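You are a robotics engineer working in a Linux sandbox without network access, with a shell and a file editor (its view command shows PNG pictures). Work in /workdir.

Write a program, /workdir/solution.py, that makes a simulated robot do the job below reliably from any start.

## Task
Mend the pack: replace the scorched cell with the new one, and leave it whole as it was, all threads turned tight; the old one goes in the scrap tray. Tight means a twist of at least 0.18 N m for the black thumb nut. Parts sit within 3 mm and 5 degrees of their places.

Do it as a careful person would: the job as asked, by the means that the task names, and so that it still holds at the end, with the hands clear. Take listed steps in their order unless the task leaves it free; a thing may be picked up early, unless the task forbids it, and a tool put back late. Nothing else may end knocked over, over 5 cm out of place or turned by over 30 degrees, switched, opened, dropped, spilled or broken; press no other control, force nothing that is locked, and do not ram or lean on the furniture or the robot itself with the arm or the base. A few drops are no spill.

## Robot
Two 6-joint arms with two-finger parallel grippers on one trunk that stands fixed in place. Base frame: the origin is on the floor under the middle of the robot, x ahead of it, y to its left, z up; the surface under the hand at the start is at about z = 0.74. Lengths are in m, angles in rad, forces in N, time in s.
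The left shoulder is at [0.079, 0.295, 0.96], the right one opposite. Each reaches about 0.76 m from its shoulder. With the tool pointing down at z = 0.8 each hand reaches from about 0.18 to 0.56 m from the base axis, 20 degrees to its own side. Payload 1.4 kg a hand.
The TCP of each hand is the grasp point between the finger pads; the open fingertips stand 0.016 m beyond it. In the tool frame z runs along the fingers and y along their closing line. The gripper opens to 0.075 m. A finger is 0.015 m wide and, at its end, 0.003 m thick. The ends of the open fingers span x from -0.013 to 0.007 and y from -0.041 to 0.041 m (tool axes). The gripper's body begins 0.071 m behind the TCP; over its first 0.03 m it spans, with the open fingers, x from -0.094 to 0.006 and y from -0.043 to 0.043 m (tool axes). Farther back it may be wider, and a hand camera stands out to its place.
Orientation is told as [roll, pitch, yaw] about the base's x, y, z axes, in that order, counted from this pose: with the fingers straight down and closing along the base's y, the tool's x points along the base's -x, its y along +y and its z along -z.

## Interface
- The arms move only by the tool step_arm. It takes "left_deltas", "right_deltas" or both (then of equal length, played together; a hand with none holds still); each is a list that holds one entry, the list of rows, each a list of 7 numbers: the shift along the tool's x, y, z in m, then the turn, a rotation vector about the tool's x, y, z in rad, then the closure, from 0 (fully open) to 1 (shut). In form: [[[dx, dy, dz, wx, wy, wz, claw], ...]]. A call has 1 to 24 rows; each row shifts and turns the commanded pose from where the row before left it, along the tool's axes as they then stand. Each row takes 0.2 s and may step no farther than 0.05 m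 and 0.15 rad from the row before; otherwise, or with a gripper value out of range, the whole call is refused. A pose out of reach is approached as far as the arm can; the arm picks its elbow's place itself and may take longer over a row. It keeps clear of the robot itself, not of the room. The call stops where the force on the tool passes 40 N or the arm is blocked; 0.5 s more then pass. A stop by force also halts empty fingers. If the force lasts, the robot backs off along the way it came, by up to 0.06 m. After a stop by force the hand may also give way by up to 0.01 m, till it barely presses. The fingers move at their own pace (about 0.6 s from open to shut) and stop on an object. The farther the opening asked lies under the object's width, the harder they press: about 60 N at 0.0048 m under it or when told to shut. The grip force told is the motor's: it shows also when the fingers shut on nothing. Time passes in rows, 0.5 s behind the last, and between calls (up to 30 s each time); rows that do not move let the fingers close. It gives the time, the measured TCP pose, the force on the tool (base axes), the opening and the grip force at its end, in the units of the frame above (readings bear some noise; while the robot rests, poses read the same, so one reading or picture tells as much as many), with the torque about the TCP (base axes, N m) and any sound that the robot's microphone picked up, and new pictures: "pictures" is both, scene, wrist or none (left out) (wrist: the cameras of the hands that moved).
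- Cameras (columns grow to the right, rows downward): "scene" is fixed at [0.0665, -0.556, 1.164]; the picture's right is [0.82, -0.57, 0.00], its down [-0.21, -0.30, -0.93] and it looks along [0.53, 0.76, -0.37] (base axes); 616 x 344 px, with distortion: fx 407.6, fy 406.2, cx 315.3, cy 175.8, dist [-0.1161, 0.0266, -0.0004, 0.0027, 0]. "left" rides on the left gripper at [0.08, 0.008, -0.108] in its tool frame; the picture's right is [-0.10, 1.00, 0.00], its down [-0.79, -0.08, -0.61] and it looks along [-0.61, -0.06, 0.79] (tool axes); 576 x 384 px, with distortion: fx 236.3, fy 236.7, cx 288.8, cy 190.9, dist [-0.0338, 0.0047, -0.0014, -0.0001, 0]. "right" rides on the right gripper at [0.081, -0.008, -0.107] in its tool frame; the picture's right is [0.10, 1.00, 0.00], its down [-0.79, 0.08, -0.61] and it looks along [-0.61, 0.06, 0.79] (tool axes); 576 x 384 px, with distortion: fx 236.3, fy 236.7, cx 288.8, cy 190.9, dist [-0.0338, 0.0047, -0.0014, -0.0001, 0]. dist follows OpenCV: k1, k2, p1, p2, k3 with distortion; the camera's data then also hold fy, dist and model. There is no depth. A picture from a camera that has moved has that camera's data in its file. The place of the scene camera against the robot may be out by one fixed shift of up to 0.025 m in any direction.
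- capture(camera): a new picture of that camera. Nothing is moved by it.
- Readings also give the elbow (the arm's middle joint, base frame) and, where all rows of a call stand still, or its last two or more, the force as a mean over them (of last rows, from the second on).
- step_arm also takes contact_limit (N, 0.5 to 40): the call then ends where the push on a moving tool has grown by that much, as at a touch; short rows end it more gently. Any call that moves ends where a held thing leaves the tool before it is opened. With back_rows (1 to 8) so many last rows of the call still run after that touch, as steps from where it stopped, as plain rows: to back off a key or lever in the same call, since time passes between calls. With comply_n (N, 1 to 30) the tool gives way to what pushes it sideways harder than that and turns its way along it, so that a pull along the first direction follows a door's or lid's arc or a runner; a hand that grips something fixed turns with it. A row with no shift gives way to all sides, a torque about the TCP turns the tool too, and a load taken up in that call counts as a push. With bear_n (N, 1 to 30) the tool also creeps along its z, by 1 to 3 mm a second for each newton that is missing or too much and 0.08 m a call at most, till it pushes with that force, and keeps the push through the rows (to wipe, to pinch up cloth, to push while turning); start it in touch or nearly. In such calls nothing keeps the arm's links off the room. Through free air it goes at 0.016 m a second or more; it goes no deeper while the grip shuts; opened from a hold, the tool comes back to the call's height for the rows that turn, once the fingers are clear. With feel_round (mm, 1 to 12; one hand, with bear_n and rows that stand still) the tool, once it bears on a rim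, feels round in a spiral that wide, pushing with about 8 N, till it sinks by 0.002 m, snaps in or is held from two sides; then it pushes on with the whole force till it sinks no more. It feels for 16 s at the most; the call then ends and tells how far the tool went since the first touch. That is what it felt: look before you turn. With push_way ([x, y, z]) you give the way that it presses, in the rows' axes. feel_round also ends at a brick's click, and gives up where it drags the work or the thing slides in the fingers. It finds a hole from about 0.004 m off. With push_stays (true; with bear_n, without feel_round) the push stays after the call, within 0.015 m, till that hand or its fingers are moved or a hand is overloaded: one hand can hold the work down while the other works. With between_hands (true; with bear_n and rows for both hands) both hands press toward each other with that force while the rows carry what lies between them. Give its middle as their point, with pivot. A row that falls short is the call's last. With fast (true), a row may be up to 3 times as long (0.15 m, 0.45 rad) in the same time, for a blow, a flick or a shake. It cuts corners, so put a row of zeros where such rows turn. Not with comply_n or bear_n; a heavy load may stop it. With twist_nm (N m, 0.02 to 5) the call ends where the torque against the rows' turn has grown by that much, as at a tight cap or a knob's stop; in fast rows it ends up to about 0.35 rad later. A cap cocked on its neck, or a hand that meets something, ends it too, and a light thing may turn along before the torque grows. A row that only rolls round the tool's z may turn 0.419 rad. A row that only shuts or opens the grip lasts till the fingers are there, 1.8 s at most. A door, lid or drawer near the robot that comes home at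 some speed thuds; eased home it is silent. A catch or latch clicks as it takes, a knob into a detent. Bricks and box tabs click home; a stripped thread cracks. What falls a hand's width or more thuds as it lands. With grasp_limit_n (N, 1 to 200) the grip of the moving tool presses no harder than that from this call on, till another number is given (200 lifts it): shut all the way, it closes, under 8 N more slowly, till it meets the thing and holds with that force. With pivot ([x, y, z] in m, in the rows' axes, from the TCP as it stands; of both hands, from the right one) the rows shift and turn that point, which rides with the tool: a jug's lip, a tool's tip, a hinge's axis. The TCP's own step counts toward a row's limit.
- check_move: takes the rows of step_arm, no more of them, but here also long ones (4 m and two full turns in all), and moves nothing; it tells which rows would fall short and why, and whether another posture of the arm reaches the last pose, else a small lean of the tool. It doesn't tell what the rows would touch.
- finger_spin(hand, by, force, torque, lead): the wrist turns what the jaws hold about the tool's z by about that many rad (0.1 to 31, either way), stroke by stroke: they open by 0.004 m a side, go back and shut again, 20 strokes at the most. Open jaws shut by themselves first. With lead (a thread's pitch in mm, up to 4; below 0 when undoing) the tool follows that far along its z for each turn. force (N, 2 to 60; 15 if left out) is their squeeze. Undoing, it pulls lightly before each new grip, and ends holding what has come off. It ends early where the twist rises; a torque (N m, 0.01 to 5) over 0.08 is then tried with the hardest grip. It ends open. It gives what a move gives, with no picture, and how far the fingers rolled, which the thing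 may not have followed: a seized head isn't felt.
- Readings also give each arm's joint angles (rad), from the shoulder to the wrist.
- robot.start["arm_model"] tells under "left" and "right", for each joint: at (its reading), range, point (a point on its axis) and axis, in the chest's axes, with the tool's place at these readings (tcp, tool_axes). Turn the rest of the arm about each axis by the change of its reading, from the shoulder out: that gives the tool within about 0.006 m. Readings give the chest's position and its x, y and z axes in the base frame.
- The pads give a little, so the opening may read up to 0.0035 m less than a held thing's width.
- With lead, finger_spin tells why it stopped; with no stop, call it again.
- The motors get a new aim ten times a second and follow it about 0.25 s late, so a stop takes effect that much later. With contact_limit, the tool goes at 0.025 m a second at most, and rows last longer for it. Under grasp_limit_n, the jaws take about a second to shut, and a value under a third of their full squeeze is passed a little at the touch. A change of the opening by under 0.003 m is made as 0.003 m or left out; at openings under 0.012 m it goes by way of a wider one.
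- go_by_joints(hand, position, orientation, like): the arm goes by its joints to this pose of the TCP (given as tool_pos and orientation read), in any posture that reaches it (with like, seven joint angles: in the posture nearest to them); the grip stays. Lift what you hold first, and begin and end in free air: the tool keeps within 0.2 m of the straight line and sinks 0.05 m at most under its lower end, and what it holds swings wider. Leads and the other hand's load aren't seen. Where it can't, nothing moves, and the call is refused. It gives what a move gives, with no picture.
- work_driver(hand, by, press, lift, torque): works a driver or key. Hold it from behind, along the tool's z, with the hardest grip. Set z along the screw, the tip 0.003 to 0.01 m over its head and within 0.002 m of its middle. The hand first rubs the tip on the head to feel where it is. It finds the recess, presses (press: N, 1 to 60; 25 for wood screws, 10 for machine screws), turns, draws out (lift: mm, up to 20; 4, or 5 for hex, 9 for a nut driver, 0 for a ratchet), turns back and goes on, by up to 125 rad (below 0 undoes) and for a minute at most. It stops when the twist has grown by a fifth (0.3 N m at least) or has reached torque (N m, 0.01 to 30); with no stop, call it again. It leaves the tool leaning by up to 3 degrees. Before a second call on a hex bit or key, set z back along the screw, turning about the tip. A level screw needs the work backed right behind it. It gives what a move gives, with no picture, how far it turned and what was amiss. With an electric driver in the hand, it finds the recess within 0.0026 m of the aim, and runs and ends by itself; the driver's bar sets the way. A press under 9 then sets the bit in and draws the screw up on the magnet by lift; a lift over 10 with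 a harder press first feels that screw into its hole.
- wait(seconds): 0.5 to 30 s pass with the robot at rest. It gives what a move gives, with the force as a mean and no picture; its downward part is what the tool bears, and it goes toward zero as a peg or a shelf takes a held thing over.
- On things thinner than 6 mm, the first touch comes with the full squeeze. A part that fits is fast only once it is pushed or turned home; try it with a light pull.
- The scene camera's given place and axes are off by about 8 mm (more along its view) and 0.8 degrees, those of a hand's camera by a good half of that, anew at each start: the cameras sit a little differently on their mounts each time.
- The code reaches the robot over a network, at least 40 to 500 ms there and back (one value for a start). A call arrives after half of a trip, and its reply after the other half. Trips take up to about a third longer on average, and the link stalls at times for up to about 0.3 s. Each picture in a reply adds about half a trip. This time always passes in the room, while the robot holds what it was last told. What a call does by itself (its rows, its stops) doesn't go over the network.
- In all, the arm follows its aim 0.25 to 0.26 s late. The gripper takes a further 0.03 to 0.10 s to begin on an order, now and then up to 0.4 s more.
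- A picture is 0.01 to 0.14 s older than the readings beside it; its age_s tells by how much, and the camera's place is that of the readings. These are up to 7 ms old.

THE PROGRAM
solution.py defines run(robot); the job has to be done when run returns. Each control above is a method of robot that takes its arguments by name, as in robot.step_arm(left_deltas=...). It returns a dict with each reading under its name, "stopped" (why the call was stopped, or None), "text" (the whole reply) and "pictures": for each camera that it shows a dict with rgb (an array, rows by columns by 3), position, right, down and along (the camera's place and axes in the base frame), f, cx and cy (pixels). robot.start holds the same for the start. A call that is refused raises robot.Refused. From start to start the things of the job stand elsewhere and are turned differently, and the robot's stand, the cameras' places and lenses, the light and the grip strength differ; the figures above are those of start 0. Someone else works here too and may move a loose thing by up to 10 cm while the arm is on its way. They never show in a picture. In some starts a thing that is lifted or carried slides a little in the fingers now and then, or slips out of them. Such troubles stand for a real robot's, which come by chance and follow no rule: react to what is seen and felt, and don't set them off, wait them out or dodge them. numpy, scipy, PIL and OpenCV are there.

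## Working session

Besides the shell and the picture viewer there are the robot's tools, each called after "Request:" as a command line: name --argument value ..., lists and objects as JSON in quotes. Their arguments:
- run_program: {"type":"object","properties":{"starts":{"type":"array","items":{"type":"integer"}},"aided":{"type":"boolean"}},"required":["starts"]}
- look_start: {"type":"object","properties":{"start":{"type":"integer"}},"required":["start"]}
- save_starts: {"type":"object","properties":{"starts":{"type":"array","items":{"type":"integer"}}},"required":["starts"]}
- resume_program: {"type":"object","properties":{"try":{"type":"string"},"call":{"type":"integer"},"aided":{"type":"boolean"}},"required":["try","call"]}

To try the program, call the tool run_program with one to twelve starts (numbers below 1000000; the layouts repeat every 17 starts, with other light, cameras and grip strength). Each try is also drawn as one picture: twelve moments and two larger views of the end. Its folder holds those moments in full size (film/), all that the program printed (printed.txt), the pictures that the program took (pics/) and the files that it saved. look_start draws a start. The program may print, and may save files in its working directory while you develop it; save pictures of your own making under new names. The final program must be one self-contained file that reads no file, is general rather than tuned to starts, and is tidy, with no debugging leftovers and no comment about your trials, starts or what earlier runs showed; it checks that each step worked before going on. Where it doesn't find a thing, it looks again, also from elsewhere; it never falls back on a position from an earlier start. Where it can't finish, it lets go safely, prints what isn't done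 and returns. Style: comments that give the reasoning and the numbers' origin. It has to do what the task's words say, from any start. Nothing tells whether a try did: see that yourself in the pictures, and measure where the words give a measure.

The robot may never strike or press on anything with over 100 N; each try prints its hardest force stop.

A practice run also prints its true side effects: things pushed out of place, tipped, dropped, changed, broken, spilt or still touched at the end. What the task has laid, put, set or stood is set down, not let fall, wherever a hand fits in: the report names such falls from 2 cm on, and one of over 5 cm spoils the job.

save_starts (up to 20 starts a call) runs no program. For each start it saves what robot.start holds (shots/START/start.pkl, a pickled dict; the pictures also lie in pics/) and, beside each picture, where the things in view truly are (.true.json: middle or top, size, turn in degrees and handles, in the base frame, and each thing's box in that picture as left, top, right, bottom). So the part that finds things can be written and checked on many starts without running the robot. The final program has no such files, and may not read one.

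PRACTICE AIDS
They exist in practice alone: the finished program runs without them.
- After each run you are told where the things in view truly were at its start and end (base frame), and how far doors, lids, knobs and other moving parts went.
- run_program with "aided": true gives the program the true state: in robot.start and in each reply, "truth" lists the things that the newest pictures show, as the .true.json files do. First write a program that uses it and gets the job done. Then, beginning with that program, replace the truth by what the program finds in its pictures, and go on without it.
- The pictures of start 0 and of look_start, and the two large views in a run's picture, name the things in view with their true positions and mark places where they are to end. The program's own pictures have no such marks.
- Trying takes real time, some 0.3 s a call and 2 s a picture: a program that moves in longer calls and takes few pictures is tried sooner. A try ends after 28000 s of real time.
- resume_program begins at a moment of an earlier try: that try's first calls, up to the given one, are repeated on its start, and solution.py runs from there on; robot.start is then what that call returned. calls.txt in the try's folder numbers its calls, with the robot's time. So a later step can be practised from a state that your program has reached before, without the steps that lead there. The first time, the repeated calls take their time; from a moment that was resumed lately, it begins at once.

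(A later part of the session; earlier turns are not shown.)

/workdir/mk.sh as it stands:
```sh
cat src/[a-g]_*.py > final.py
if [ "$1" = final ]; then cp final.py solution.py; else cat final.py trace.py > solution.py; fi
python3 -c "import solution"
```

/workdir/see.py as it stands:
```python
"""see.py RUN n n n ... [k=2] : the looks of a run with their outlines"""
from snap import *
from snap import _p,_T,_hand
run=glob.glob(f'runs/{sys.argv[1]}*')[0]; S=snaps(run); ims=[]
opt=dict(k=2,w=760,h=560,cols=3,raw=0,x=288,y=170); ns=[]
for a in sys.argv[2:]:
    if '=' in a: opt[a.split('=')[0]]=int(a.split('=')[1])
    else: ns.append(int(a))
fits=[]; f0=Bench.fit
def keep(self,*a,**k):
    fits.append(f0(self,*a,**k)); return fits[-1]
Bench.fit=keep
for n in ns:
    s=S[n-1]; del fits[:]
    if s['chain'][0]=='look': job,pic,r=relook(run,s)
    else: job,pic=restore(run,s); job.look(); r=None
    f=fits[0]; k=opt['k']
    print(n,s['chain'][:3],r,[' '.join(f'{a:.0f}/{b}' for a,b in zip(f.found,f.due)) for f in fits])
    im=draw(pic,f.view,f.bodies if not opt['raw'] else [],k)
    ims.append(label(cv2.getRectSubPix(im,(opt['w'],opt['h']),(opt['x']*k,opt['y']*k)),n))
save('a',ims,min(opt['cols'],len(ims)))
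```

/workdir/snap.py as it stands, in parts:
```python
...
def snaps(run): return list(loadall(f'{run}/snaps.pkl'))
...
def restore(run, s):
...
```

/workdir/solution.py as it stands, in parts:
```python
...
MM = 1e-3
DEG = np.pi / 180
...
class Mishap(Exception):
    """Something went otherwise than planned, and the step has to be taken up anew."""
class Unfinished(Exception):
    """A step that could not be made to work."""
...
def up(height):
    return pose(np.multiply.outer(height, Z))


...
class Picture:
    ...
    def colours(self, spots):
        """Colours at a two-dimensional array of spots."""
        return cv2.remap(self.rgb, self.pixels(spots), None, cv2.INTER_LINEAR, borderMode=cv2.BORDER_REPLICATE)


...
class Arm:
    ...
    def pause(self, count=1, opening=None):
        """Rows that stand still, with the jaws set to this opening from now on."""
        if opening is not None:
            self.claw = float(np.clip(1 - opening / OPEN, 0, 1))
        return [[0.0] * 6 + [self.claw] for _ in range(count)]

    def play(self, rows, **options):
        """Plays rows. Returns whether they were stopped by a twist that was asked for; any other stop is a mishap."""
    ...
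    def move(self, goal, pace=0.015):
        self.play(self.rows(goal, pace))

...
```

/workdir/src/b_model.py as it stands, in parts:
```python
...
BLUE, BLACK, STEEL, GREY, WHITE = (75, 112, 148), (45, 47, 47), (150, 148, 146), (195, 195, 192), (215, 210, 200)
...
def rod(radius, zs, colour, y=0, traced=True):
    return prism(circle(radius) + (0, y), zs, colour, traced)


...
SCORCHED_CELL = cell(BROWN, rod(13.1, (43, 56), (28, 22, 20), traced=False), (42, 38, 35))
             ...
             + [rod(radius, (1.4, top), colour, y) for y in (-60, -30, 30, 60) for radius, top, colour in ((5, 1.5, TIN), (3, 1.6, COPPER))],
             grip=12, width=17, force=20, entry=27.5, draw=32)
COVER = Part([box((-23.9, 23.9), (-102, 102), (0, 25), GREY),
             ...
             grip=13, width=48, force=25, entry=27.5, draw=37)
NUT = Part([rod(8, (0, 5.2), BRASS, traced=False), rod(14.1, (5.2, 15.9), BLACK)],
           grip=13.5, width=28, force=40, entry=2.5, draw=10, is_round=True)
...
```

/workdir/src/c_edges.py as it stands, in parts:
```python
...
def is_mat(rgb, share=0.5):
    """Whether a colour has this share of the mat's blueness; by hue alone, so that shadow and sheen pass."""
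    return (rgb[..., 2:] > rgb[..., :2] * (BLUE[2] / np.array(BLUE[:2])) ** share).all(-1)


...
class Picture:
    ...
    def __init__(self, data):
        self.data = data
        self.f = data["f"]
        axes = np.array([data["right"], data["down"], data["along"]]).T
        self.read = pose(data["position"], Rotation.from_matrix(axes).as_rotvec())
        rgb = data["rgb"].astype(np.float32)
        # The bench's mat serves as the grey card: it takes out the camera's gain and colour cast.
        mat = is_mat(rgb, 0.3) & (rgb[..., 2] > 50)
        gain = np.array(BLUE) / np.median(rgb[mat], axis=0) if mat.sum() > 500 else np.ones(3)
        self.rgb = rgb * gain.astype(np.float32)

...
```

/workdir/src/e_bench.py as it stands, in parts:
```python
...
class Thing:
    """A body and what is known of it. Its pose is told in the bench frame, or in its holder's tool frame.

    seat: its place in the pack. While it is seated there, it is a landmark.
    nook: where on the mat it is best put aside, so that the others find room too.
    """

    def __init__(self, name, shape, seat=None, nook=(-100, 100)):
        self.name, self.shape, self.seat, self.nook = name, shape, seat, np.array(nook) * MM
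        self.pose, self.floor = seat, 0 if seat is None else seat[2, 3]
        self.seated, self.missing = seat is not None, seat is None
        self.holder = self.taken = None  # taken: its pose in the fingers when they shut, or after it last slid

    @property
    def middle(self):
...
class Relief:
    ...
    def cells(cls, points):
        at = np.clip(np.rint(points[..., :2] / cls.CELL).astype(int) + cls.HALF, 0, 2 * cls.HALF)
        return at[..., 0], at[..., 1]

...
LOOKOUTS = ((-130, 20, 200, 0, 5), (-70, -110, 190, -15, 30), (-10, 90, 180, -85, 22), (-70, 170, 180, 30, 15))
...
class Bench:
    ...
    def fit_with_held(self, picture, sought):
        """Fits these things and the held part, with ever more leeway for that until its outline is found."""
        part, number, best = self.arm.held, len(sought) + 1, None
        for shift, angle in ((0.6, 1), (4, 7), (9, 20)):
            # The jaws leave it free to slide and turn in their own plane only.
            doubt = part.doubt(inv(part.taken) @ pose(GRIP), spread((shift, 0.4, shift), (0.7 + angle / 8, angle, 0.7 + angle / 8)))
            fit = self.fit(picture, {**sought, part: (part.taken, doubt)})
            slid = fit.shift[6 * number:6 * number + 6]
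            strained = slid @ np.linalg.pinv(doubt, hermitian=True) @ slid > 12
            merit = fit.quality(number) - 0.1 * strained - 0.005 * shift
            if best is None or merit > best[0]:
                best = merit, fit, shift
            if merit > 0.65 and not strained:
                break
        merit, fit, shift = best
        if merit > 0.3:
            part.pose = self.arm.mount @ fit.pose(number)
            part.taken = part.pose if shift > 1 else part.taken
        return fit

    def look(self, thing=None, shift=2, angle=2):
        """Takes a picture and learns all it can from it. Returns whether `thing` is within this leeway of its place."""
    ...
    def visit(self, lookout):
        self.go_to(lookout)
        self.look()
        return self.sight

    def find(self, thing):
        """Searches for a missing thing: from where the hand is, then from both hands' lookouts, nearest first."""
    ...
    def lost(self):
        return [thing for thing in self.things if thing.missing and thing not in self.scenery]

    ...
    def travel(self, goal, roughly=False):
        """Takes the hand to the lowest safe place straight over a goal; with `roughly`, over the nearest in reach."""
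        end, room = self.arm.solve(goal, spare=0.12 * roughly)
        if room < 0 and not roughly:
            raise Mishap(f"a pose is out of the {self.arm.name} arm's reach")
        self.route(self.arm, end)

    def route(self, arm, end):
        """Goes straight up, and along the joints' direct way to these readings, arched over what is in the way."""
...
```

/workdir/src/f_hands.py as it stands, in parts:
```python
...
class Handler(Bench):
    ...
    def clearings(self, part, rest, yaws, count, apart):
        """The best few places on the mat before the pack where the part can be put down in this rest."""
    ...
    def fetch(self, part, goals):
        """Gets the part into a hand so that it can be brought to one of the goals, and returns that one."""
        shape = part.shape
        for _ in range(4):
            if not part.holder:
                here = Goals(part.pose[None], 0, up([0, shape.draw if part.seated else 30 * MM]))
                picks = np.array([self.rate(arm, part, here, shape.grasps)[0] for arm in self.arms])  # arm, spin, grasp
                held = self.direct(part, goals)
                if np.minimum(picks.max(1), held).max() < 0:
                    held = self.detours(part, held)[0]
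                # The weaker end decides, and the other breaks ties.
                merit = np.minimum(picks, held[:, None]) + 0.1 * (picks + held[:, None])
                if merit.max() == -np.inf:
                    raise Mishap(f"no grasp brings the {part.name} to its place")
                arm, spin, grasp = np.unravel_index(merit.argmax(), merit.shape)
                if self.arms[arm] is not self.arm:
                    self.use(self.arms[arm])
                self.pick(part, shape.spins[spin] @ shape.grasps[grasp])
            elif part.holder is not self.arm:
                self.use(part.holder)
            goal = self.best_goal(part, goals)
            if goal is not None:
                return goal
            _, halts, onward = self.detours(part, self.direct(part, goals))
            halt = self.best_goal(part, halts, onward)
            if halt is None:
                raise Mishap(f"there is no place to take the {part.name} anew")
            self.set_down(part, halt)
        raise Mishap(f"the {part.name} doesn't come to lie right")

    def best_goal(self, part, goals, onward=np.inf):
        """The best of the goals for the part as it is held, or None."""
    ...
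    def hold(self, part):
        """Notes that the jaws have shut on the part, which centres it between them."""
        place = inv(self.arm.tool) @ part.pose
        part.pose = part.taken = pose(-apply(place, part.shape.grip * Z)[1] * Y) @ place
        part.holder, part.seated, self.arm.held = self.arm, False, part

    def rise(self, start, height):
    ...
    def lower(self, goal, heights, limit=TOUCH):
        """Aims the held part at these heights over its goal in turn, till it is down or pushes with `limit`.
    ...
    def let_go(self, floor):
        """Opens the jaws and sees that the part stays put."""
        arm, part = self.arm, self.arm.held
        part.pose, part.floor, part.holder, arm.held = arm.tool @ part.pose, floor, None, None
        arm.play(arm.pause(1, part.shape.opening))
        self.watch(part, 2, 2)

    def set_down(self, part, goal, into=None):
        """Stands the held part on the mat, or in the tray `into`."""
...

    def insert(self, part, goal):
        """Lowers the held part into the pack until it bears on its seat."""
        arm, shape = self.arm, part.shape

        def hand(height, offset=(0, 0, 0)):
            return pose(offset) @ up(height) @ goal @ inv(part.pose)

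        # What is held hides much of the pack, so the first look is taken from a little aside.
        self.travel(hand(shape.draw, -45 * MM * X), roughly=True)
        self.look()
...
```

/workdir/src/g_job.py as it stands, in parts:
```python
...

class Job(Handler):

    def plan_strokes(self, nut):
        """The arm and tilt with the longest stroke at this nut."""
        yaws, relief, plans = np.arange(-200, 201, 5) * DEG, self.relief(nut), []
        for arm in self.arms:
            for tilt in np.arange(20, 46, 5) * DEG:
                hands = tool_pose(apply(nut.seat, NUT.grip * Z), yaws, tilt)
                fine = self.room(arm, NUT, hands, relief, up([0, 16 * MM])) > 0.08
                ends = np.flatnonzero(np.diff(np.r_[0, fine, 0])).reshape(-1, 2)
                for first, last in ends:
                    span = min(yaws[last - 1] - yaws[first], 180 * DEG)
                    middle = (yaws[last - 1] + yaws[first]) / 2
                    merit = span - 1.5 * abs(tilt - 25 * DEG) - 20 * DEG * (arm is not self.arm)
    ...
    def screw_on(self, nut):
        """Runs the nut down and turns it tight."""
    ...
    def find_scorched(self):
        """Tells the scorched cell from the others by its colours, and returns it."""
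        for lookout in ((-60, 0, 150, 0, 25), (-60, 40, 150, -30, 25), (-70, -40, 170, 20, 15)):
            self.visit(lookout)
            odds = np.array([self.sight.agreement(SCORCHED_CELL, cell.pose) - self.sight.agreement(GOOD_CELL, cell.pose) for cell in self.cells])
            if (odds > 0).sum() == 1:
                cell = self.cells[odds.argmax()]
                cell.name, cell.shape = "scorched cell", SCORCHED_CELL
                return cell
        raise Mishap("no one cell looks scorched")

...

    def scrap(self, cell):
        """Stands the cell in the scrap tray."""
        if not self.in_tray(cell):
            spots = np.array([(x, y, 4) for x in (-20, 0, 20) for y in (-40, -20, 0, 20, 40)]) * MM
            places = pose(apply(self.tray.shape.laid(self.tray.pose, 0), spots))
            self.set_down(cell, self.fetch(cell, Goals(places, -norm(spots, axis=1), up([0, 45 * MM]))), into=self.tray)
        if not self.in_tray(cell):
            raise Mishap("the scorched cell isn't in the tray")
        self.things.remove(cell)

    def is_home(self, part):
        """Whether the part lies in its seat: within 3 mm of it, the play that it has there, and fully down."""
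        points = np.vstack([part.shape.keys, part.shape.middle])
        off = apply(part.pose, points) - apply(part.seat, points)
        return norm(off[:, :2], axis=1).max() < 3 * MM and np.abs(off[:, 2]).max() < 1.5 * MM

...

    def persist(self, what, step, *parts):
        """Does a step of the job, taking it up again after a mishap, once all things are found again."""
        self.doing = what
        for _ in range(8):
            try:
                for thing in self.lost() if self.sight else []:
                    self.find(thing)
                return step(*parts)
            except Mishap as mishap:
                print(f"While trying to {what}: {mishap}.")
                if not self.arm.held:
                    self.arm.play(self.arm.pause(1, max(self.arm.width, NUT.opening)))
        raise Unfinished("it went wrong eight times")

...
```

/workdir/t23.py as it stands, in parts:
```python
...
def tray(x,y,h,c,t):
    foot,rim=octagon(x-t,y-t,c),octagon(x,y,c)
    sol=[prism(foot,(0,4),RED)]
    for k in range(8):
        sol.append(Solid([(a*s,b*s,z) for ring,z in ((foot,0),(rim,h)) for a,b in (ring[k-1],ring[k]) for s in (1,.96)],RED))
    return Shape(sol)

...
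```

View /workdir/v/a.png

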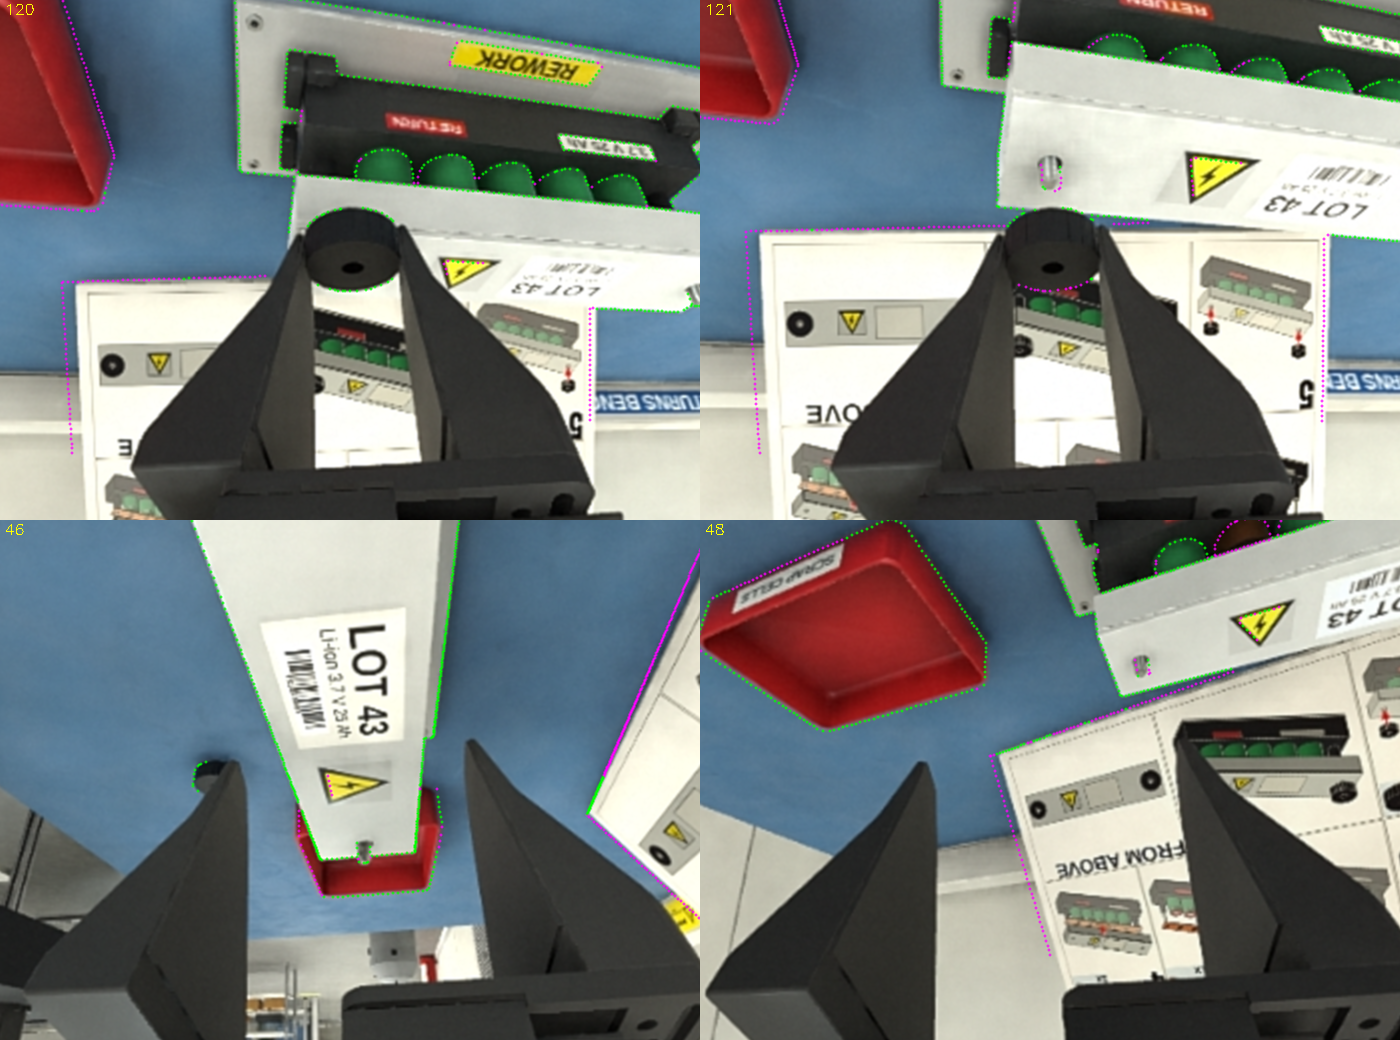

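```bash
cd /workdir && export OMP_NUM_THREADS=1 OPENBLAS_NUM_THREADS=1 && cat snap.py && cat > t17.py <<'E'
from snap import *
run=glob.glob('runs/021*')[0]; S=snaps(run)
job,pic=restore(run,S[45])
print(pic.rgb[160:176:2,208:226:3].round().astype(int).reshape(8,-1))
for n in (119,120,121):
    job,pic=restore(run,S[n-1])
    print(n, pic.rgb[158:172:2,282:296:2,1].round().astype(int))
    print(pic.rgb[150,288].round(), pic.rgb[165,288].round(), pic.rgb[160,275].round())
E
python3 t17.py; cat t16.py
```

```text
"""Loads the snapshots of a run, for trying the vision offline."""
import pickle, json, sys, os, time, glob, types, numpy as np
exec(compile(open('/workdir/final.py').read() + open('/workdir/trace.py').read(), '/workdir/solution.py', 'exec'))
_T['out'] = open(os.devnull, 'w')
def loadall(path):
    with open(path, 'rb') as f:
        while True:
            try: yield pickle.load(f)
            except EOFError: return
def snaps(run): return list(loadall(f'{run}/snaps.pkl'))
_jobs = {}
def restore(run, s):
    if run not in _jobs:
        start = next(loadall(f'{run}/tape.pkl'))
        _jobs[run] = Job(types.SimpleNamespace(start=start))
        _jobs[run].all = list(_jobs[run].things)
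    job, st = _jobs[run], s['state']
    _T['job'] = job
    job.things = [t for t in job.all if len(st['things']) == len(job.all) or t is not job.cells[1]]
    byname = {a.name: a for a in job.arms}
    for t, d in zip(job.things, st['things']):
        vars(t).update(d); t.shape = _SH[d['shape']]; t.holder = byname.get(d['holder'])
    for a, d in zip(job.arms, st['arms']):
        vars(a).update({k: (v.copy() if isinstance(v, np.ndarray) else v) for k, v in d.items()}); a.held = None if d['held'] is None else job.things[d['held']]
    job.arm = byname[st['arm']]
    job.bare = np.unpackbits(st['bare'])[:job.bare.size].reshape(job.bare.shape).astype(bool)
    if 'picture' in s:
        pic = Picture({**s['picture'], 'rgb': cv2.imdecode(s['picture']['rgb'], 1)})
        job.arm.picture = lambda: pic
        return job, pic
    return job, None
def relook(run, s):
    job, pic = restore(run, s); a = s['args']
    r = job.look(None if a['thing'] is None else job.things[a['thing']], a['shift'], a['angle'])
    return job, pic, r
def draw(pic, view, bodies, k=2, colour=(255, 0, 255), im=None):
    if im is None: im = cv2.resize(pic.data['rgb'], None, fx=k, fy=k, interpolation=cv2.INTER_CUBIC)
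    o = Outline(pic, in_camera([b._replace(number=0) if b.number is None and b.solids is not MAT and b.solids is not PALM else b for b in bodies], view), 2.5)
    if len(o.spots):
        off, sc = o.matches(2)
        for (u, v), ok in zip(pic.pixels(o.spots), (sc > 0.2) & (abs(off) < 1)):
            cv2.circle(im, (int(round((u + .5) * k - .5)), int(round((v + .5) * k - .5))), 1 if k > 1 else 0, (0, 255, 0) if ok else colour, -1)
    return im
def save(name, ims, cols=2):
    ims = list(ims); ims += [np.zeros_like(ims[0])] * (-len(ims) % cols)
    cv2.imwrite(f'/workdir/v/{name}.png', np.vstack([np.hstack(ims[i:i + cols]) for i in range(0, len(ims), cols)])[..., ::-1])
def label(im, text):
    cv2.putText(im, str(text), (4, 14), 0, 0.5, (255, 255, 0), 1); return im
[[ 71 105 139  61  91 121  52  74  97  44  60  79  25  38  51  36  52  68]
 [ 70 105 139  64  91 118  15  25  36  15  22  28  14  19  24  11  15  20]
 [ 71 108 143  42  63  85  19  24  31  18  23  28  13  18  22  12  17  21]
 [ 78 115 152  20  38  53  18  23  28  18  23  27  13  18  21  32  36  39]
 [ 79 116 154  18  32  45  46  52  56  66  72  78  62  69  75  45  51  53]
 [ 81 119 155  49  61  70  61  68  71  63  70  73  62  69  72  45  51  51]
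 [ 84 121 158  53  64  75  63  69  71  62  68  71  46  54  55  44  49  51]
 [ 86 123 161  64  86 106  60  67  72  63  70  73  45  50  52  42  47  49]]
119 [[23 23 23 23 22 23 24]
 [27 25 24 29 27 26 25]
 [38 39 37 38 38 37 39]
 [37 38 37 38 38 37 39]
 [40 39 40 40 39 39 38]
 [39 39 39 39 39 40 39]
 [39 37 39 40 40 40 39]]
[21. 24. 28.] [38. 39. 36.] [21. 23. 28.]
120 [[28 29 28 30 29 30 28]
 [28 32 29 32 31 31 29]
 [38 39 37 37 37 36 38]
 [38 38 36 37 39 37 37]
 [38 38 40 39 38 38 40]
 [39 38 40 39 39 38 40]
 [40 37 38 40 38 39 37]]
[26. 29. 34.] [38. 38. 36.] [25. 26. 29.]
121 [[30 31 30 32 32 33 32]
 [31 33 31 31 30 32 32]
 [37 37 37 38 35 36 37]
 [36 35 36 38 35 37 37]
 [37 37 37 36 38 38 36]
 [37 38 38 37 38 38 37]
 [37 35 38 38 38 36 35]]
[30. 31. 35.] [36. 37. 36.] [30. 28. 31.]
from snap import *
from snap import _hand,_p,_T
L={}; LL=pickle.load(open('leaflets.pkl','rb'))
for run in sorted(glob.glob('runs/019_*'))[int(sys.argv[1])::2]:
    S=snaps(run); tr={}
    for x in loadall(run+'/tape.pkl'):
        for t in (x if isinstance(x,dict) else x[2]).get('truth') or []: tr[t['name']]=t
    b=tr['pack cover']; bench=pose(b['centre'][:2]+[.74],np.radians(b['yaw']+90)*Z)
    true={k:apply(inv(bench),tr[k]['centre']) for k in ('new cell','scrap tray','leaflet') if k in tr}; true['cell holder']=np.array([0,.24,.012])
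    res={}; sights=[]; t0=time.time()
    for s in S:
        if s['chain'][0]!='look': continue
        job,pic,_=relook(run,s)
        if s['n'] in (9,10,11,12,25,26,27,28): sights.append(job.sight)
        for th in [job.holder,job.tray,job.new_cell]:
            th.pose=None; th.missing=True
            job.leaflet.pose=LL[int(run[14:])%17]; job.leaflet.missing=False; m=job.spot(th)
            if not th.missing:
                if th.name=='leaflet': res.setdefault(th.name,[]).append('(%d %d %d)'%(*(th.middle[:2]/MM),log(th.pose)[5]/DEG))
                else:
                    e=norm((th.middle-true[th.name]))/MM
                    res.setdefault(th.name,[]).append(('%.0f'%e if e<8 else 'BAD%d#%d'%(e,s['n']))+('^' if th.pose[2,2]<-.5 else '')+':%.0f'%(100*m))
            else: res.setdefault(th.name,[]).append('.')
    print(run[9:],'t %.0f'%(time.time()-t0))
    for k,v in res.items(): print('   ',k[:8],' '.join(v))
```

```bash
cd /workdir && python3 - <<'E'
import re
def sub(f,a,b,n=1):
    s=open('src/'+f).read(); assert s.count(a)>=1,(f,a); open('src/'+f,'w').write(s.replace(a,b) if n==0 else s.replace(a,b,n))
sub('c_edges.py','''    """Whether a colour has this share of the mat's blueness; by hue alone, so that shadow and sheen pass."""
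    return (rgb[..., 2:] > rgb[..., :2] * (BLUE[2] / np.array(BLUE[:2])) ** share).all(-1)''',
'''    """Whether a colour has this share of the mat's blueness. Shadow and sheen pass, but not black that mirrors the mat."""
    return (rgb[..., 2:] > rgb[..., :2] * (BLUE[2] / np.array(BLUE[:2])) ** share).all(-1) & (rgb[..., 2] > 50)''')
sub('c_edges.py','is_mat(rgb, 0.3) & (rgb[..., 2] > 50)','is_mat(rgb, 0.3)')
sub('b_model.py','rod(14.1, (5.2, 15.9), BLACK)],','rod(14.1, (5.2, 15.9), BLACK), rod(2.6, (15.9, 15.95), (8, 8, 8))],')
sub('b_model.py','grip=12, width=17','grip=14, width=17')
sub('e_bench.py','- 0.005 * shift','- 0.02 * shift')
E
sh mk.sh; export OMP_NUM_THREADS=1 OPENBLAS_NUM_THREADS=1; python3 see.py 021 116 117 118 119 120 121 k=4 w=400 h=300 cols=3; cat offs.py | head -40
```

```text
116 ['look', '_looked', 'watch'] True ['334/375 59/62 241/246']
117 ['look', '_looked', 'watch'] True ['252/311 64/66 216/225']
118 ['look', '_looked', 'watch'] True ['200/224 60/68 192/204']
119 ['look', '_looked', 'pick'] False ['231/267 42/43 192/199']
120 ['look', '_looked', 'insert'] False ['360/385 41/42 296/309']
121 ['look', '_looked', 'insert'] False ['437/487 22/40 224/242', '437/487 22/40 225/242', '437/487 19/39 225/242']
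"""offs.py RUN... : mean offset (mm) and found share by solid"""
from snap import *
from snap import _p,_T,_SH
fits=[]; f0=Bench.fit
def keep(self,*a,**k):
    fits.append(f0(self,*a,**k)); return fits[-1]
Bench.fit=keep
name={id(so):(k,i) for k,sh in _SH.items() for i,so in enumerate(sh.solids)}
acc={}
for r in sys.argv[1:]:
    run=glob.glob(f'runs/{r}*')[0]
    for s in snaps(run):
        if s['chain'][0]!='look': continue
        del fits[:]
        job,pic=restore(run,s)
        for t in job.things:
            if t.seated: t.missing=False
        a=s['args']; th=None if a['thing'] is None else job.things[a['thing']]
        job.look(th,a['shift'],a['angle']); f=fits[0]
        sc_=in_camera(f.bodies,f.view); o=Outline(pic,sc_,2.5)
        if not len(o.spots): continue
        off,sc=o.matches(3); which=first_hits(sc_,pic.rays(o.spots-0.2*o.normals))[0]
        col=pic.colours((o.spots-2.5*o.normals)[None])[0]
        for w,d,q,p,c in zip(which,off,sc,o.points,col):
            if p[2]<0.25: acc.setdefault(name.get(id(sc_[w][0]),('?',0)),[]).append((d*p[2]/pic.f/MM,q,abs(d)<1,*c))
for k,v in sorted(acc.items()):
    v=np.array(v); g=v[:,1]>0.2
    if len(v)>60: print(k,len(v),'score>.2 %.2f on %.2f off %.2f sd %.2f'%(g.mean(),(g&(v[:,2]>0)).mean(),np.median(v[g,0]) if g.any() else 9,v[g,0].std() if g.any() else 9),'col',np.median(v[:,3:],0).round(),_SH[k[0]].solids[k[1]].colour if k[0]!='?' else '')
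```

View /workdir/v/a.png

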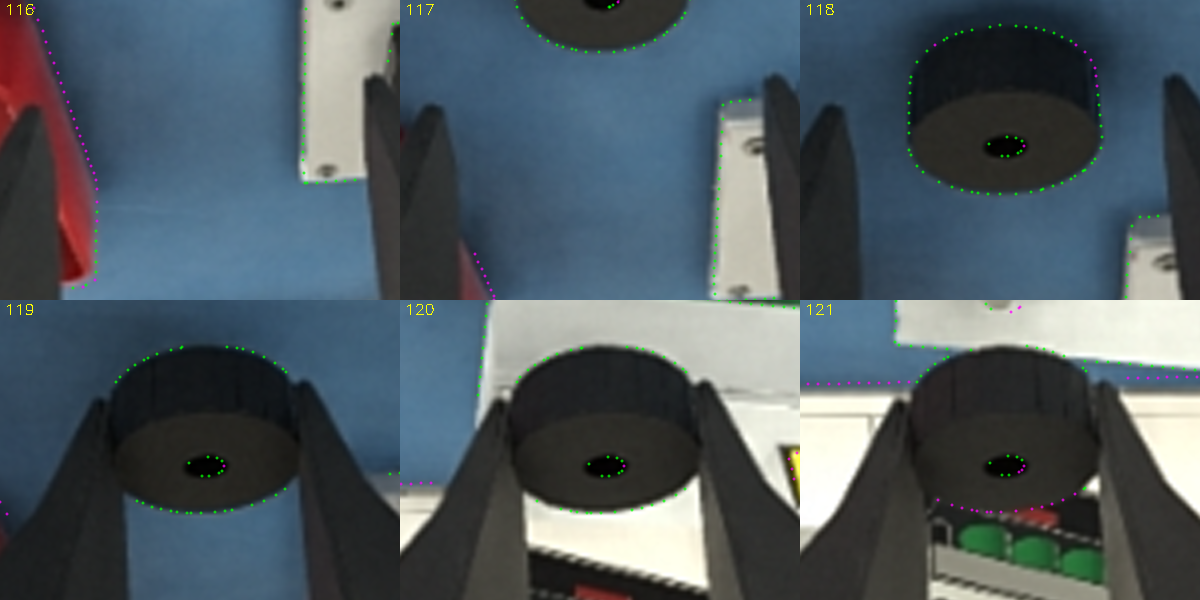

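```bash
cd /workdir && export OMP_NUM_THREADS=1 OPENBLAS_NUM_THREADS=1; sed -i 's/rod(2.6, (15.9, 15.95), (8, 8, 8))/rod(3, (15.9, 15.95), (5, 5, 5))/' src/b_model.py; sh mk.sh; time python3 offs.py 021 | grep -v FIXT; cat trace.py; cat src/a_head.py
```

```text
('BASE', 0) 6420 score>.2 0.89 on 0.88 off -0.01 sd 0.19 col [38. 41. 41.] (45, 47, 47)
('BASE', 1) 2222 score>.2 0.98 on 0.96 off -0.21 sd 0.26 col [177. 184. 184.] (195, 195, 192)
('BASE', 3) 487 score>.2 0.90 on 0.80 off -0.06 sd 0.32 col [29. 39. 35.] (45, 47, 47)
('BASE', 4) 209 score>.2 0.81 on 0.61 off -0.24 sd 0.43 col [36. 45. 45.] (45, 47, 47)
('BASE', 5) 742 score>.2 0.72 on 0.59 off -0.04 sd 0.51 col [129. 136. 135.] (118, 120, 116)
('BASE', 6) 758 score>.2 0.90 on 0.80 off 0.01 sd 0.49 col [ 98. 102. 101.] (118, 120, 116)
('COVER', 0) 9071 score>.2 0.94 on 0.94 off -0.02 sd 0.17 col [184. 195. 201.] (195, 195, 192)
('COVER', 2) 824 score>.2 0.51 on 0.50 off -0.01 sd 0.26 col [214. 220.  52.] (215, 190, 30)
('GOOD_CELL', 0) 239 score>.2 0.99 on 0.99 off 0.01 sd 0.10 col [ 43. 108.  74.] (42, 118, 78)
('GOOD_CELL', 1) 5507 score>.2 0.66 on 0.61 off 0.11 sd 0.39 col [33. 82. 50.] (42, 118, 78)
('GOOD_CELL', 3) 2366 score>.2 0.75 on 0.73 off -0.07 sd 0.19 col [160.  49.  46.] (172, 52, 46)
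('GOOD_CELL', 4) 1248 score>.2 0.83 on 0.56 off -0.32 sd 0.44 col [137. 136. 135.] (150, 148, 146)
('NUT', 1) 1903 score>.2 0.93 on 0.92 off 0.05 sd 0.20 col [37. 39. 40.] (45, 47, 47)
('NUT', 2) 377 score>.2 0.98 on 0.98 off 0.24 sd 0.16 col [4. 4. 4.] (5, 5, 5)
('SCORCHED_CELL', 0) 191 score>.2 0.92 on 0.85 off -0.17 sd 0.24 col [77. 45. 26.] (50, 28, 12)
('SCORCHED_CELL', 1) 121 score>.2 0.52 on 0.50 off -0.06 sd 0.32 col [66. 53. 45.] (50, 28, 12)
('SCORCHED_CELL', 3) 203 score>.2 0.76 on 0.69 off -0.03 sd 0.38 col [47. 47. 45.] (42, 38, 35)
('SCORCHED_CELL', 4) 147 score>.2 1.00 on 0.41 off -0.59 sd 0.33 col [116. 124. 124.] (150, 148, 146)
('STRIP', 0) 3044 score>.2 0.80 on 0.76 off -0.01 sd 0.24 col [141.  87.  52.] (135, 82, 50)
('STRIP', 1) 245 score>.2 0.78 on 0.44 off -0.41 sd 0.64 col [252. 153.  87.] (165, 85, 44)
('STRIP', 2) 85 score>.2 0.96 on 0.94 off -0.21 sd 0.41 col [191. 175. 161.] (145, 140, 132)
('STRIP', 6) 462 score>.2 0.77 on 0.76 off -0.10 sd 0.20 col [119.  89.  71.] (145, 140, 132)
('STRIP', 7) 272 score>.2 0.70 on 0.70 off -0.14 sd 0.09 col [105.  40.  16.] (135, 82, 50)
('STRIP', 8) 600 score>.2 1.00 on 1.00 off -0.08 sd 0.08 col [122. 131. 132.] (145, 140, 132)
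('STRIP', 9) 371 score>.2 1.00 on 1.00 off -0.08 sd 0.08 col [97. 58. 36.] (135, 82, 50)
('TRAY', 2) 87 score>.2 1.00 on 1.00 off -0.02 sd 0.14 col [136.  39.  45.] (135, 32, 33)
('TRAY', 4) 126 score>.2 1.00 on 0.99 off 0.03 sd 0.14 col [136.  38.  42.] (135, 32, 33)
('TRAY', 8) 115 score>.2 1.00 on 1.00 off 0.02 sd 0.12 col [133.  39.  42.] (135, 32, 33)


# ======================================================= DEV ONLY
import pickle as _pk, time as _tm, traceback as _tb, sys as _sys, os as _os
_T = dict(job=None, depth=0, n=0, calls=0, out=None, tape=None, snaps=None, clock=0.0)
np.set_printoptions(precision=1, suppress=True, linewidth=200)
_SH = {k: v for k, v in globals().items() if isinstance(v, Shape)}

def _note(*a):
    if _T['out'] is None:
        _T['out'] = open('note.txt', 'w')
    print(f"{_T['clock']:6.1f} c{_T['calls']:<4d}" + ' ' * _T['depth'], *a, file=_T['out'], flush=True)

def _p(m):
    if m is None: return 'None'
    l = log(m)
    return f"[{l[0]/MM:.1f} {l[1]/MM:.1f} {l[2]/MM:.1f} | {l[3]/DEG:.1f} {l[4]/DEG:.1f} {l[5]/DEG:.1f}]"

def _hand(m):
    g = apply(m, GRIP) / MM
    return f"<{g[0]:.1f} {g[1]:.1f} {g[2]:.1f} yaw {np.arctan2(-m[0,1], m[1,1])/DEG:.0f} tilt {np.arctan2(-m[2,0], -m[2,2])/DEG:.0f} roll {np.arcsin(m[2,1])/DEG:.0f}>"

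def _s(v):
    if isinstance(v, Thing): return v.name
    if isinstance(v, Arm): return v.name
    if isinstance(v, Goals): return f"Goals({len(v.places)})"
    if isinstance(v, Strokes): return f"Strokes({v.arm.name} tilt {v.tilt/DEG:.0f} {v.low/DEG:.0f}..{v.high/DEG:.0f})"
    if isinstance(v, np.ndarray):
        if v.shape == (4, 4): return _hand(v) if v[2, 2] < -0.3 and abs(v[2, 1]) < 0.5 else _p(v)
        return f"array{v.shape}"
    if isinstance(v, (float, np.floating)): return f"{v:.4f}"
    if callable(v): return getattr(v, '__name__', 'fn')
    return str(v)[:60]

def _wrap(cls, name):
    inner = getattr(cls, name)
    def outer(self, *a, **k):
        _note(f"{name}({', '.join(map(_s, a))})")
        _T['depth'] += 1
        t = _tm.process_time()
        try:
            r = inner(self, *a, **k)
        except Exception as e:
            _T['depth'] -= 1
            _note(f"!! {name}: {type(e).__name__} {e}")
            raise
        _T['depth'] -= 1
        t = _tm.process_time() - t
        if r is not None or t > 2: _note(f"-> {_s(r)}" + (f"  cpu {t:.1f}" if t > 2 else ''))
        return r
    setattr(cls, name, outer)

def _pack(d):
    return {**d, 'rgb': cv2.imencode('.png', d['rgb'], [cv2.IMWRITE_PNG_COMPRESSION, 1])[1]}

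def _state(job):
    arms = [{k: (job.things.index(v) if k == 'held' and v else v) for k, v in vars(a).items() if k not in ('robot', 'reply')} for a in job.arms]
    things = [{**vars(t), 'shape': next(k for k, v in _SH.items() if v is t.shape), 'holder': t.holder and t.holder.name} for t in job.things]
    return dict(arms=arms, things=things, arm=job.arm.name, bare=np.packbits(job.bare))

class _Rec:
    def __init__(self, robot):
        self.robot, self.start, self.Refused = robot, robot.start, robot.Refused
        _T['tape'] = open('tape.pkl', 'wb'); _T['snaps'] = open('snaps.pkl', 'wb')
        _pk.dump(robot.start, _T['tape'])
    def __getattr__(self, name):
        def call(**k):
            r = getattr(self.robot, name)(**k)
            _T['calls'] += 1; _T['clock'] = r['clock']
            _pk.dump((name, k, {**r, 'pictures': {c: _pack(d) for c, d in r.get('pictures', {}).items()}}), _T['tape']); _T['tape'].flush()
            if r['stopped']: _note('STOP', r['stopped'])
            extra = [l for l in r['text'].split('\n') if 'sound' in l.lower() or 'heard' in l.lower() or 'short' in l.lower()]
            if extra: _note('TEXT', extra)
            return r
        return call

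_picture = Arm.picture
def _snap(self):
    p = _picture(self)
    f, chain = _sys._getframe(1), []
    loc = f.f_locals
    args = dict(thing=loc['thing'] and _T['job'].things.index(loc['thing']), shift=loc['shift'], angle=loc['angle']) if f.f_code.co_name == 'look' else {}
    while f and len(chain) < 8:
        if f.f_code.co_name not in ('outer', '<genexpr>'): chain.append(f.f_code.co_name)
        f = f.f_back
    _T['n'] += 1
    if _T['snaps']:
        _pk.dump(dict(n=_T['n'], call=_T['calls'], chain=chain, args=args, state=_state(_T['job']), picture=_pack(p.data), truth=self.reply.get('truth')), _T['snaps']); _T['snaps'].flush()
    return p
Arm.picture = _snap

_fit = Fit.__init__
def _fitted(self, *a):
    _fit(self, *a)
    if not _T.get('quiet'):
        _note('  fit', ' '.join(f"{int(f)}/{int(d)}" for f, d in zip(self.found, self.due)), 'view', self.shift[:3] / MM, self.shift[3:6] / DEG)
Fit.__init__ = _fitted

_look = Bench.look
def _looked(self, thing=None, *a):
    r = _look(self, thing, *a)
    arm = self.arm
    s = f"look#{_T['n']} {arm.name} {_hand(arm.tool)}"
    if thing: s += f" {thing.name} {r} {_p(thing.pose)}"
    if arm.held: s += f" HELD {_p(arm.tool @ arm.held.pose)} slid {_p(inv(arm.held.taken) @ arm.held.pose)}"
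    _note(s)
    return r
Bench.look = _looked

_spot = Bench.spot
def _spotted(self, thing, *a):
    t = _tm.process_time()
    _T['quiet'] = True
    r = _spot(self, thing, *a)
    _T['quiet'] = False
    _note(f"spot {thing.name} {r:.2f} {'' if thing.missing else _p(thing.pose)} cpu {_tm.process_time() - t:.1f}")
    return r
Bench.spot = _spotted

_play = Arm.play
def _played(self, rows, **k):
    try:
        return _play(self, rows, **k)
    finally:
        if 'pictures' not in k:
            _note(f"   . {self.name[0]} {len(rows)} {_hand(self.tool)} lag {(self.read - self.aim)[:3, 3] / MM} w {self.width / MM:.1f} F {np.array(self.reply[self.name + '_force'])} Tz {self.reply[self.name + '_torque'][2]}")
Arm.play = _played

for _c, _names in ((Arm, 'find_fingers'), (Bench, 'find find_pack survey use'), (Handler, 'fetch detours best_goal pick lower let_go set_down insert'),
                   (Job, 'plan_strokes nut_height unscrew lift_off start_nut screw_on is_tight find_scorched scrap put_back persist retire')):
    for _n in _names.split():
        if hasattr(_c, _n): _wrap(_c, _n)

_init = Job.__init__
def _made(self, robot):
    _T['job'] = self
    _init(self, robot)
Job.__init__ = _made

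_run = run
def run(robot):
    try:
        _run(_Rec(robot))
    except BaseException:
        _note(_tb.format_exc())
        print(_tb.format_exc()[-600:])
    _note('cpu total', _tm.process_time())
"""Mends the five-cell pack: nuts, cover and contact strip off, the scorched cell into the scrap tray,
the new cell in, and everything back on with the nuts turned tight.

The motors' readings are off by several degrees, while the parts have a millimetre of play. So every move is
steered by the hand cameras: models of the parts are laid on the edges in their pictures, which tells where
the things are, how a part sits in the fingers, and how each arm's readings err.
"""
from collections import namedtuple

import cv2
import numpy as np
from numpy.linalg import inv, norm
from scipy.linalg import block_diag
from scipy.ndimage import gaussian_filter1d, maximum_filter
from scipy.spatial import ConvexHull
from scipy.spatial.transform import Rotation

MM = 1e-3
DEG = np.pi / 180
TURN = 2 * np.pi


class Mishap(Exception):
    """Something went otherwise than planned, and the step has to be taken up anew."""


class Unfinished(Exception):
    """A step that could not be made to work."""


# ---------------------------------------------------------------- poses
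# A pose is a 4 x 4 matrix. These functions also take whole arrays of them.

X, Y, Z = np.eye(3)


def pose(position=(0, 0, 0), rotvec=(0, 0, 0)):
    position, rotvec = np.broadcast_arrays(np.asarray(position, float), np.asarray(rotvec, float))
    out = np.zeros(position.shape[:-1] + (4, 4))
    out[..., :3, :3] = Rotation.from_rotvec(rotvec.reshape(-1, 3).copy()).as_matrix().reshape(position.shape + (3,))
    out[..., :3, 3], out[..., 3, 3] = position, 1
    return out


def up(height):
    return pose(np.multiply.outer(height, Z))


def turn(angle, axis=Z, centre=(0, 0, 0)):
    return pose(centre) @ pose(rotvec=np.multiply.outer(angle, axis)) @ pose(np.negative(centre))


def apply(frame, points):
    points = np.asarray(points, float)
    return points @ np.swapaxes(frame[..., :3, :3], -1, -2) + (frame[..., None, :3, 3] if points.ndim > 1 else frame[..., :3, 3])


def log(frame):
    """Shift and rotation vector of a pose: the inverse of exp()."""
    shift = frame[..., :3, 3]
    rotvec = Rotation.from_matrix(frame[..., :3, :3].reshape(-1, 3, 3)).as_rotvec()
    return np.concatenate([shift, rotvec.reshape(shift.shape)], axis=-1)


def exp(twist):
    return pose(twist[..., :3], twist[..., 3:])


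def adjoint(frame):
    """Carries a small motion told in a frame's own axes to the axes around it."""
    out = np.zeros(frame.shape[:-2] + (6, 6))
    out[..., :3, :3] = out[..., 3:, 3:] = frame[..., :3, :3]
    out[..., :3, 3:] = np.cross(frame[..., :3, 3:], frame[..., :3, :3], axis=-2)
    return out


def unit(vector):
    return np.asarray(vector, float) / np.maximum(norm(vector, axis=-1, keepdims=True), 1e-12)


def spread(shift, angle):
    """Covariance of a pose from its standard deviations in mm and degrees (one number, or one for each axis)."""
    return np.diag(np.r_[np.ones(3) * shift * MM, np.ones(3) * angle * DEG] ** 2)


DOWN = np.diag([-1.0, 1.0, -1.0, 1.0])  # the tool with its fingers straight down and its camera toward -x
GRIP = np.array([1, 0, 10]) * MM  # parts are taken near the fingertips, which end 8 mm below this point of the tool


def tool_pose(point, yaw, tilt):
    """The tool with its grip at `point` and its jaws level, the wrist leaning toward the camera by `tilt`."""
    return pose(point) @ turn(yaw) @ turn(np.negative(tilt), Y) @ DOWN @ pose(-GRIP)


real	0m38.597s
user	0m37.980s
sys	0m0.272s
```

```bash
cd /workdir && python3 - <<'E'
def sub(f,a,b,n=1):
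    s=open('src/'+f).read(); assert s.count(a)>=1,(f,a); open('src/'+f,'w').write(s.replace(a,b) if n==0 else s.replace(a,b,n))
sub('b_model.py','rod(3, (15.9, 15.95)','rod(3.2, (15.9, 15.95)')
sub('e_bench.py','''        self.holder = self.taken = None  # taken: its pose in the fingers when they shut, or after it last slid
''','''        self.holder = self.grasp = self.taken = None
''')
sub('e_bench.py','''    nook: where on the mat it is best put aside, so that the others find room too.
''','''    nook: where on the mat it is best put aside, so that the others find room too.
    grasp: the tool's pose on it when the jaws shut. taken: its pose in the jaws since then, or since it last slid.
''')
sub('f_hands.py','''        part.holder, part.seated, self.arm.held = self.arm, False, part
''','''        part.holder, part.grasp, part.seated, self.arm.held = self.arm, inv(part.pose), False, part
''')
sub('f_hands.py','''            if halt is None:
                raise Mishap(f"there is no place to take the {part.name} anew")
            self.set_down(part, halt)
''','''            if halt is None:
                self.shed(part)
            else:
                self.set_down(part, halt)
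''')
sub('f_hands.py','''    def insert(self, part, goal):
''','''    def shed(self, part):
        """The last resort for a part that sits badly in the jaws: it is let go where it, or a finger, touches the mat."""
        part.pose = inv(part.grasp)
        yaws = np.arange(0, 360, 30) * DEG
        for rest in part.shape.rests:
            goal = self.best_goal(part, self.clearings(part, rest, yaws, 20, 30 * MM))
            if goal is not None:
                self.travel(goal @ part.grasp)
                self.arm.move(up(40 * MM) @ goal @ part.grasp)
                self.lower(goal, np.arange(38, -11, -2) * MM)
                return self.let_go(0)
        raise Mishap(f"there is no place to put the {part.name} down")

    def insert(self, part, goal):
''')
s=open('src/g_job.py').read()
i=s.index('    def persist(')
s=s[:i]+'''    def check(self):
        """Looks the pack over once more, and tries the first nut again, which the second may have eased."""
        self.screw_on(self.nuts[1])
        self.visit(LOOKOUTS[0])
        for part in (self.cover, *self.nuts):
            if not self.look(part, 1, 1) or not self.is_home(part):
                raise Unfinished(f"the {part.name} isn't in its place")

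    def steps(self):
        """The job in its order: what is to be done, the method that does it, and the part for that."""
        return [("look over the bench", self.survey), ("stand the new cell up", self.put_aside, self.new_cell),
                *((f"take off the {part.name}", self.take_off, part) for part in (*self.nuts, self.cover, self.strip)),
                ("find the scorched cell", self.find_scorched), ("put the scorched cell in the tray", self.scrap),
                *((f"put in the {part.name}", self.put_back, part) for part in (self.new_cell, self.strip, self.cover)),
                *((f"screw on the {nut.name}", self.screw_on, nut) for nut in self.nuts[::-1]),
                ("check the pack", self.check)]

    def persist(self, what, step, *parts):
        """Does a step of the job, taking it up again after a mishap, once all things are found again."""
        for _ in range(8):
            try:
                for thing in self.lost() if self.sight else []:
                    self.find(thing)
                return step(*parts)
            except Mishap as mishap:
                print(f"While trying to {what}: {mishap}.")
                if not self.arm.held:
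                    self.arm.play(self.arm.pause(1, max(self.arm.width, NUT.opening)))
        raise Unfinished("it went wrong eight times")

    def retire(self):
        """Puts down what is still held, and takes the hands away."""
        if self.arm.held:
            self.shed(self.arm.held)
        for arm in sorted(self.arms, key=lambda arm: arm is not self.arm):
            self.route(arm, arm.home)


def run(robot):
    job = Job(robot)
    steps = job.steps()
    try:
        while steps:
            job.persist(*steps[0])
            del steps[0]
        print("The pack is mended.")
    except Unfinished as reason:
        print(f"Stopped, as {reason}. Not done: {'; '.join(step[0] for step in steps)}.")
    for _ in range(3):
        try:
            return job.retire()
        except Mishap as mishap:
            print(f"While taking the hands away: {mishap}.")
'''
open('src/g_job.py','w').write(s)
sub('g_job.py','''        """Tells the scorched cell from the others by its colours, and returns it."""''','''        """Tells the scorched cell from the others by its colours."""''')
sub('g_job.py','''                cell = self.cells[odds.argmax()]
                cell.name, cell.shape = "scorched cell", SCORCHED_CELL
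                return cell
''','''                cell = self.old_cell = self.cells[odds.argmax()]
                cell.name, cell.shape, self.new_cell.seat = "scorched cell", SCORCHED_CELL, cell.seat
                return
''')
sub('g_job.py','''    def scrap(self, cell):
        """Stands the cell in the scrap tray."""
''','''    def scrap(self):
        """Stands the scorched cell in the scrap tray."""
        cell = self.old_cell
''')
sub('g_job.py','''class Job(Handler):

''','''class Job(Handler):
    """The steps of the job. Each goes by the state that it finds, so that it can be taken up again at any point."""

    old_cell = None

''')
E
sed -i "s/'fetch detours best_goal pick lower let_go set_down insert'/'fetch detours best_goal pick lower let_go set_down shed insert'/; s/put_back persist retire'/put_back check persist retire'/" trace.py
sh mk.sh; python3 -c "import ast;ast.parse(open('solution.py').read())"
```

```text
(no output)
```

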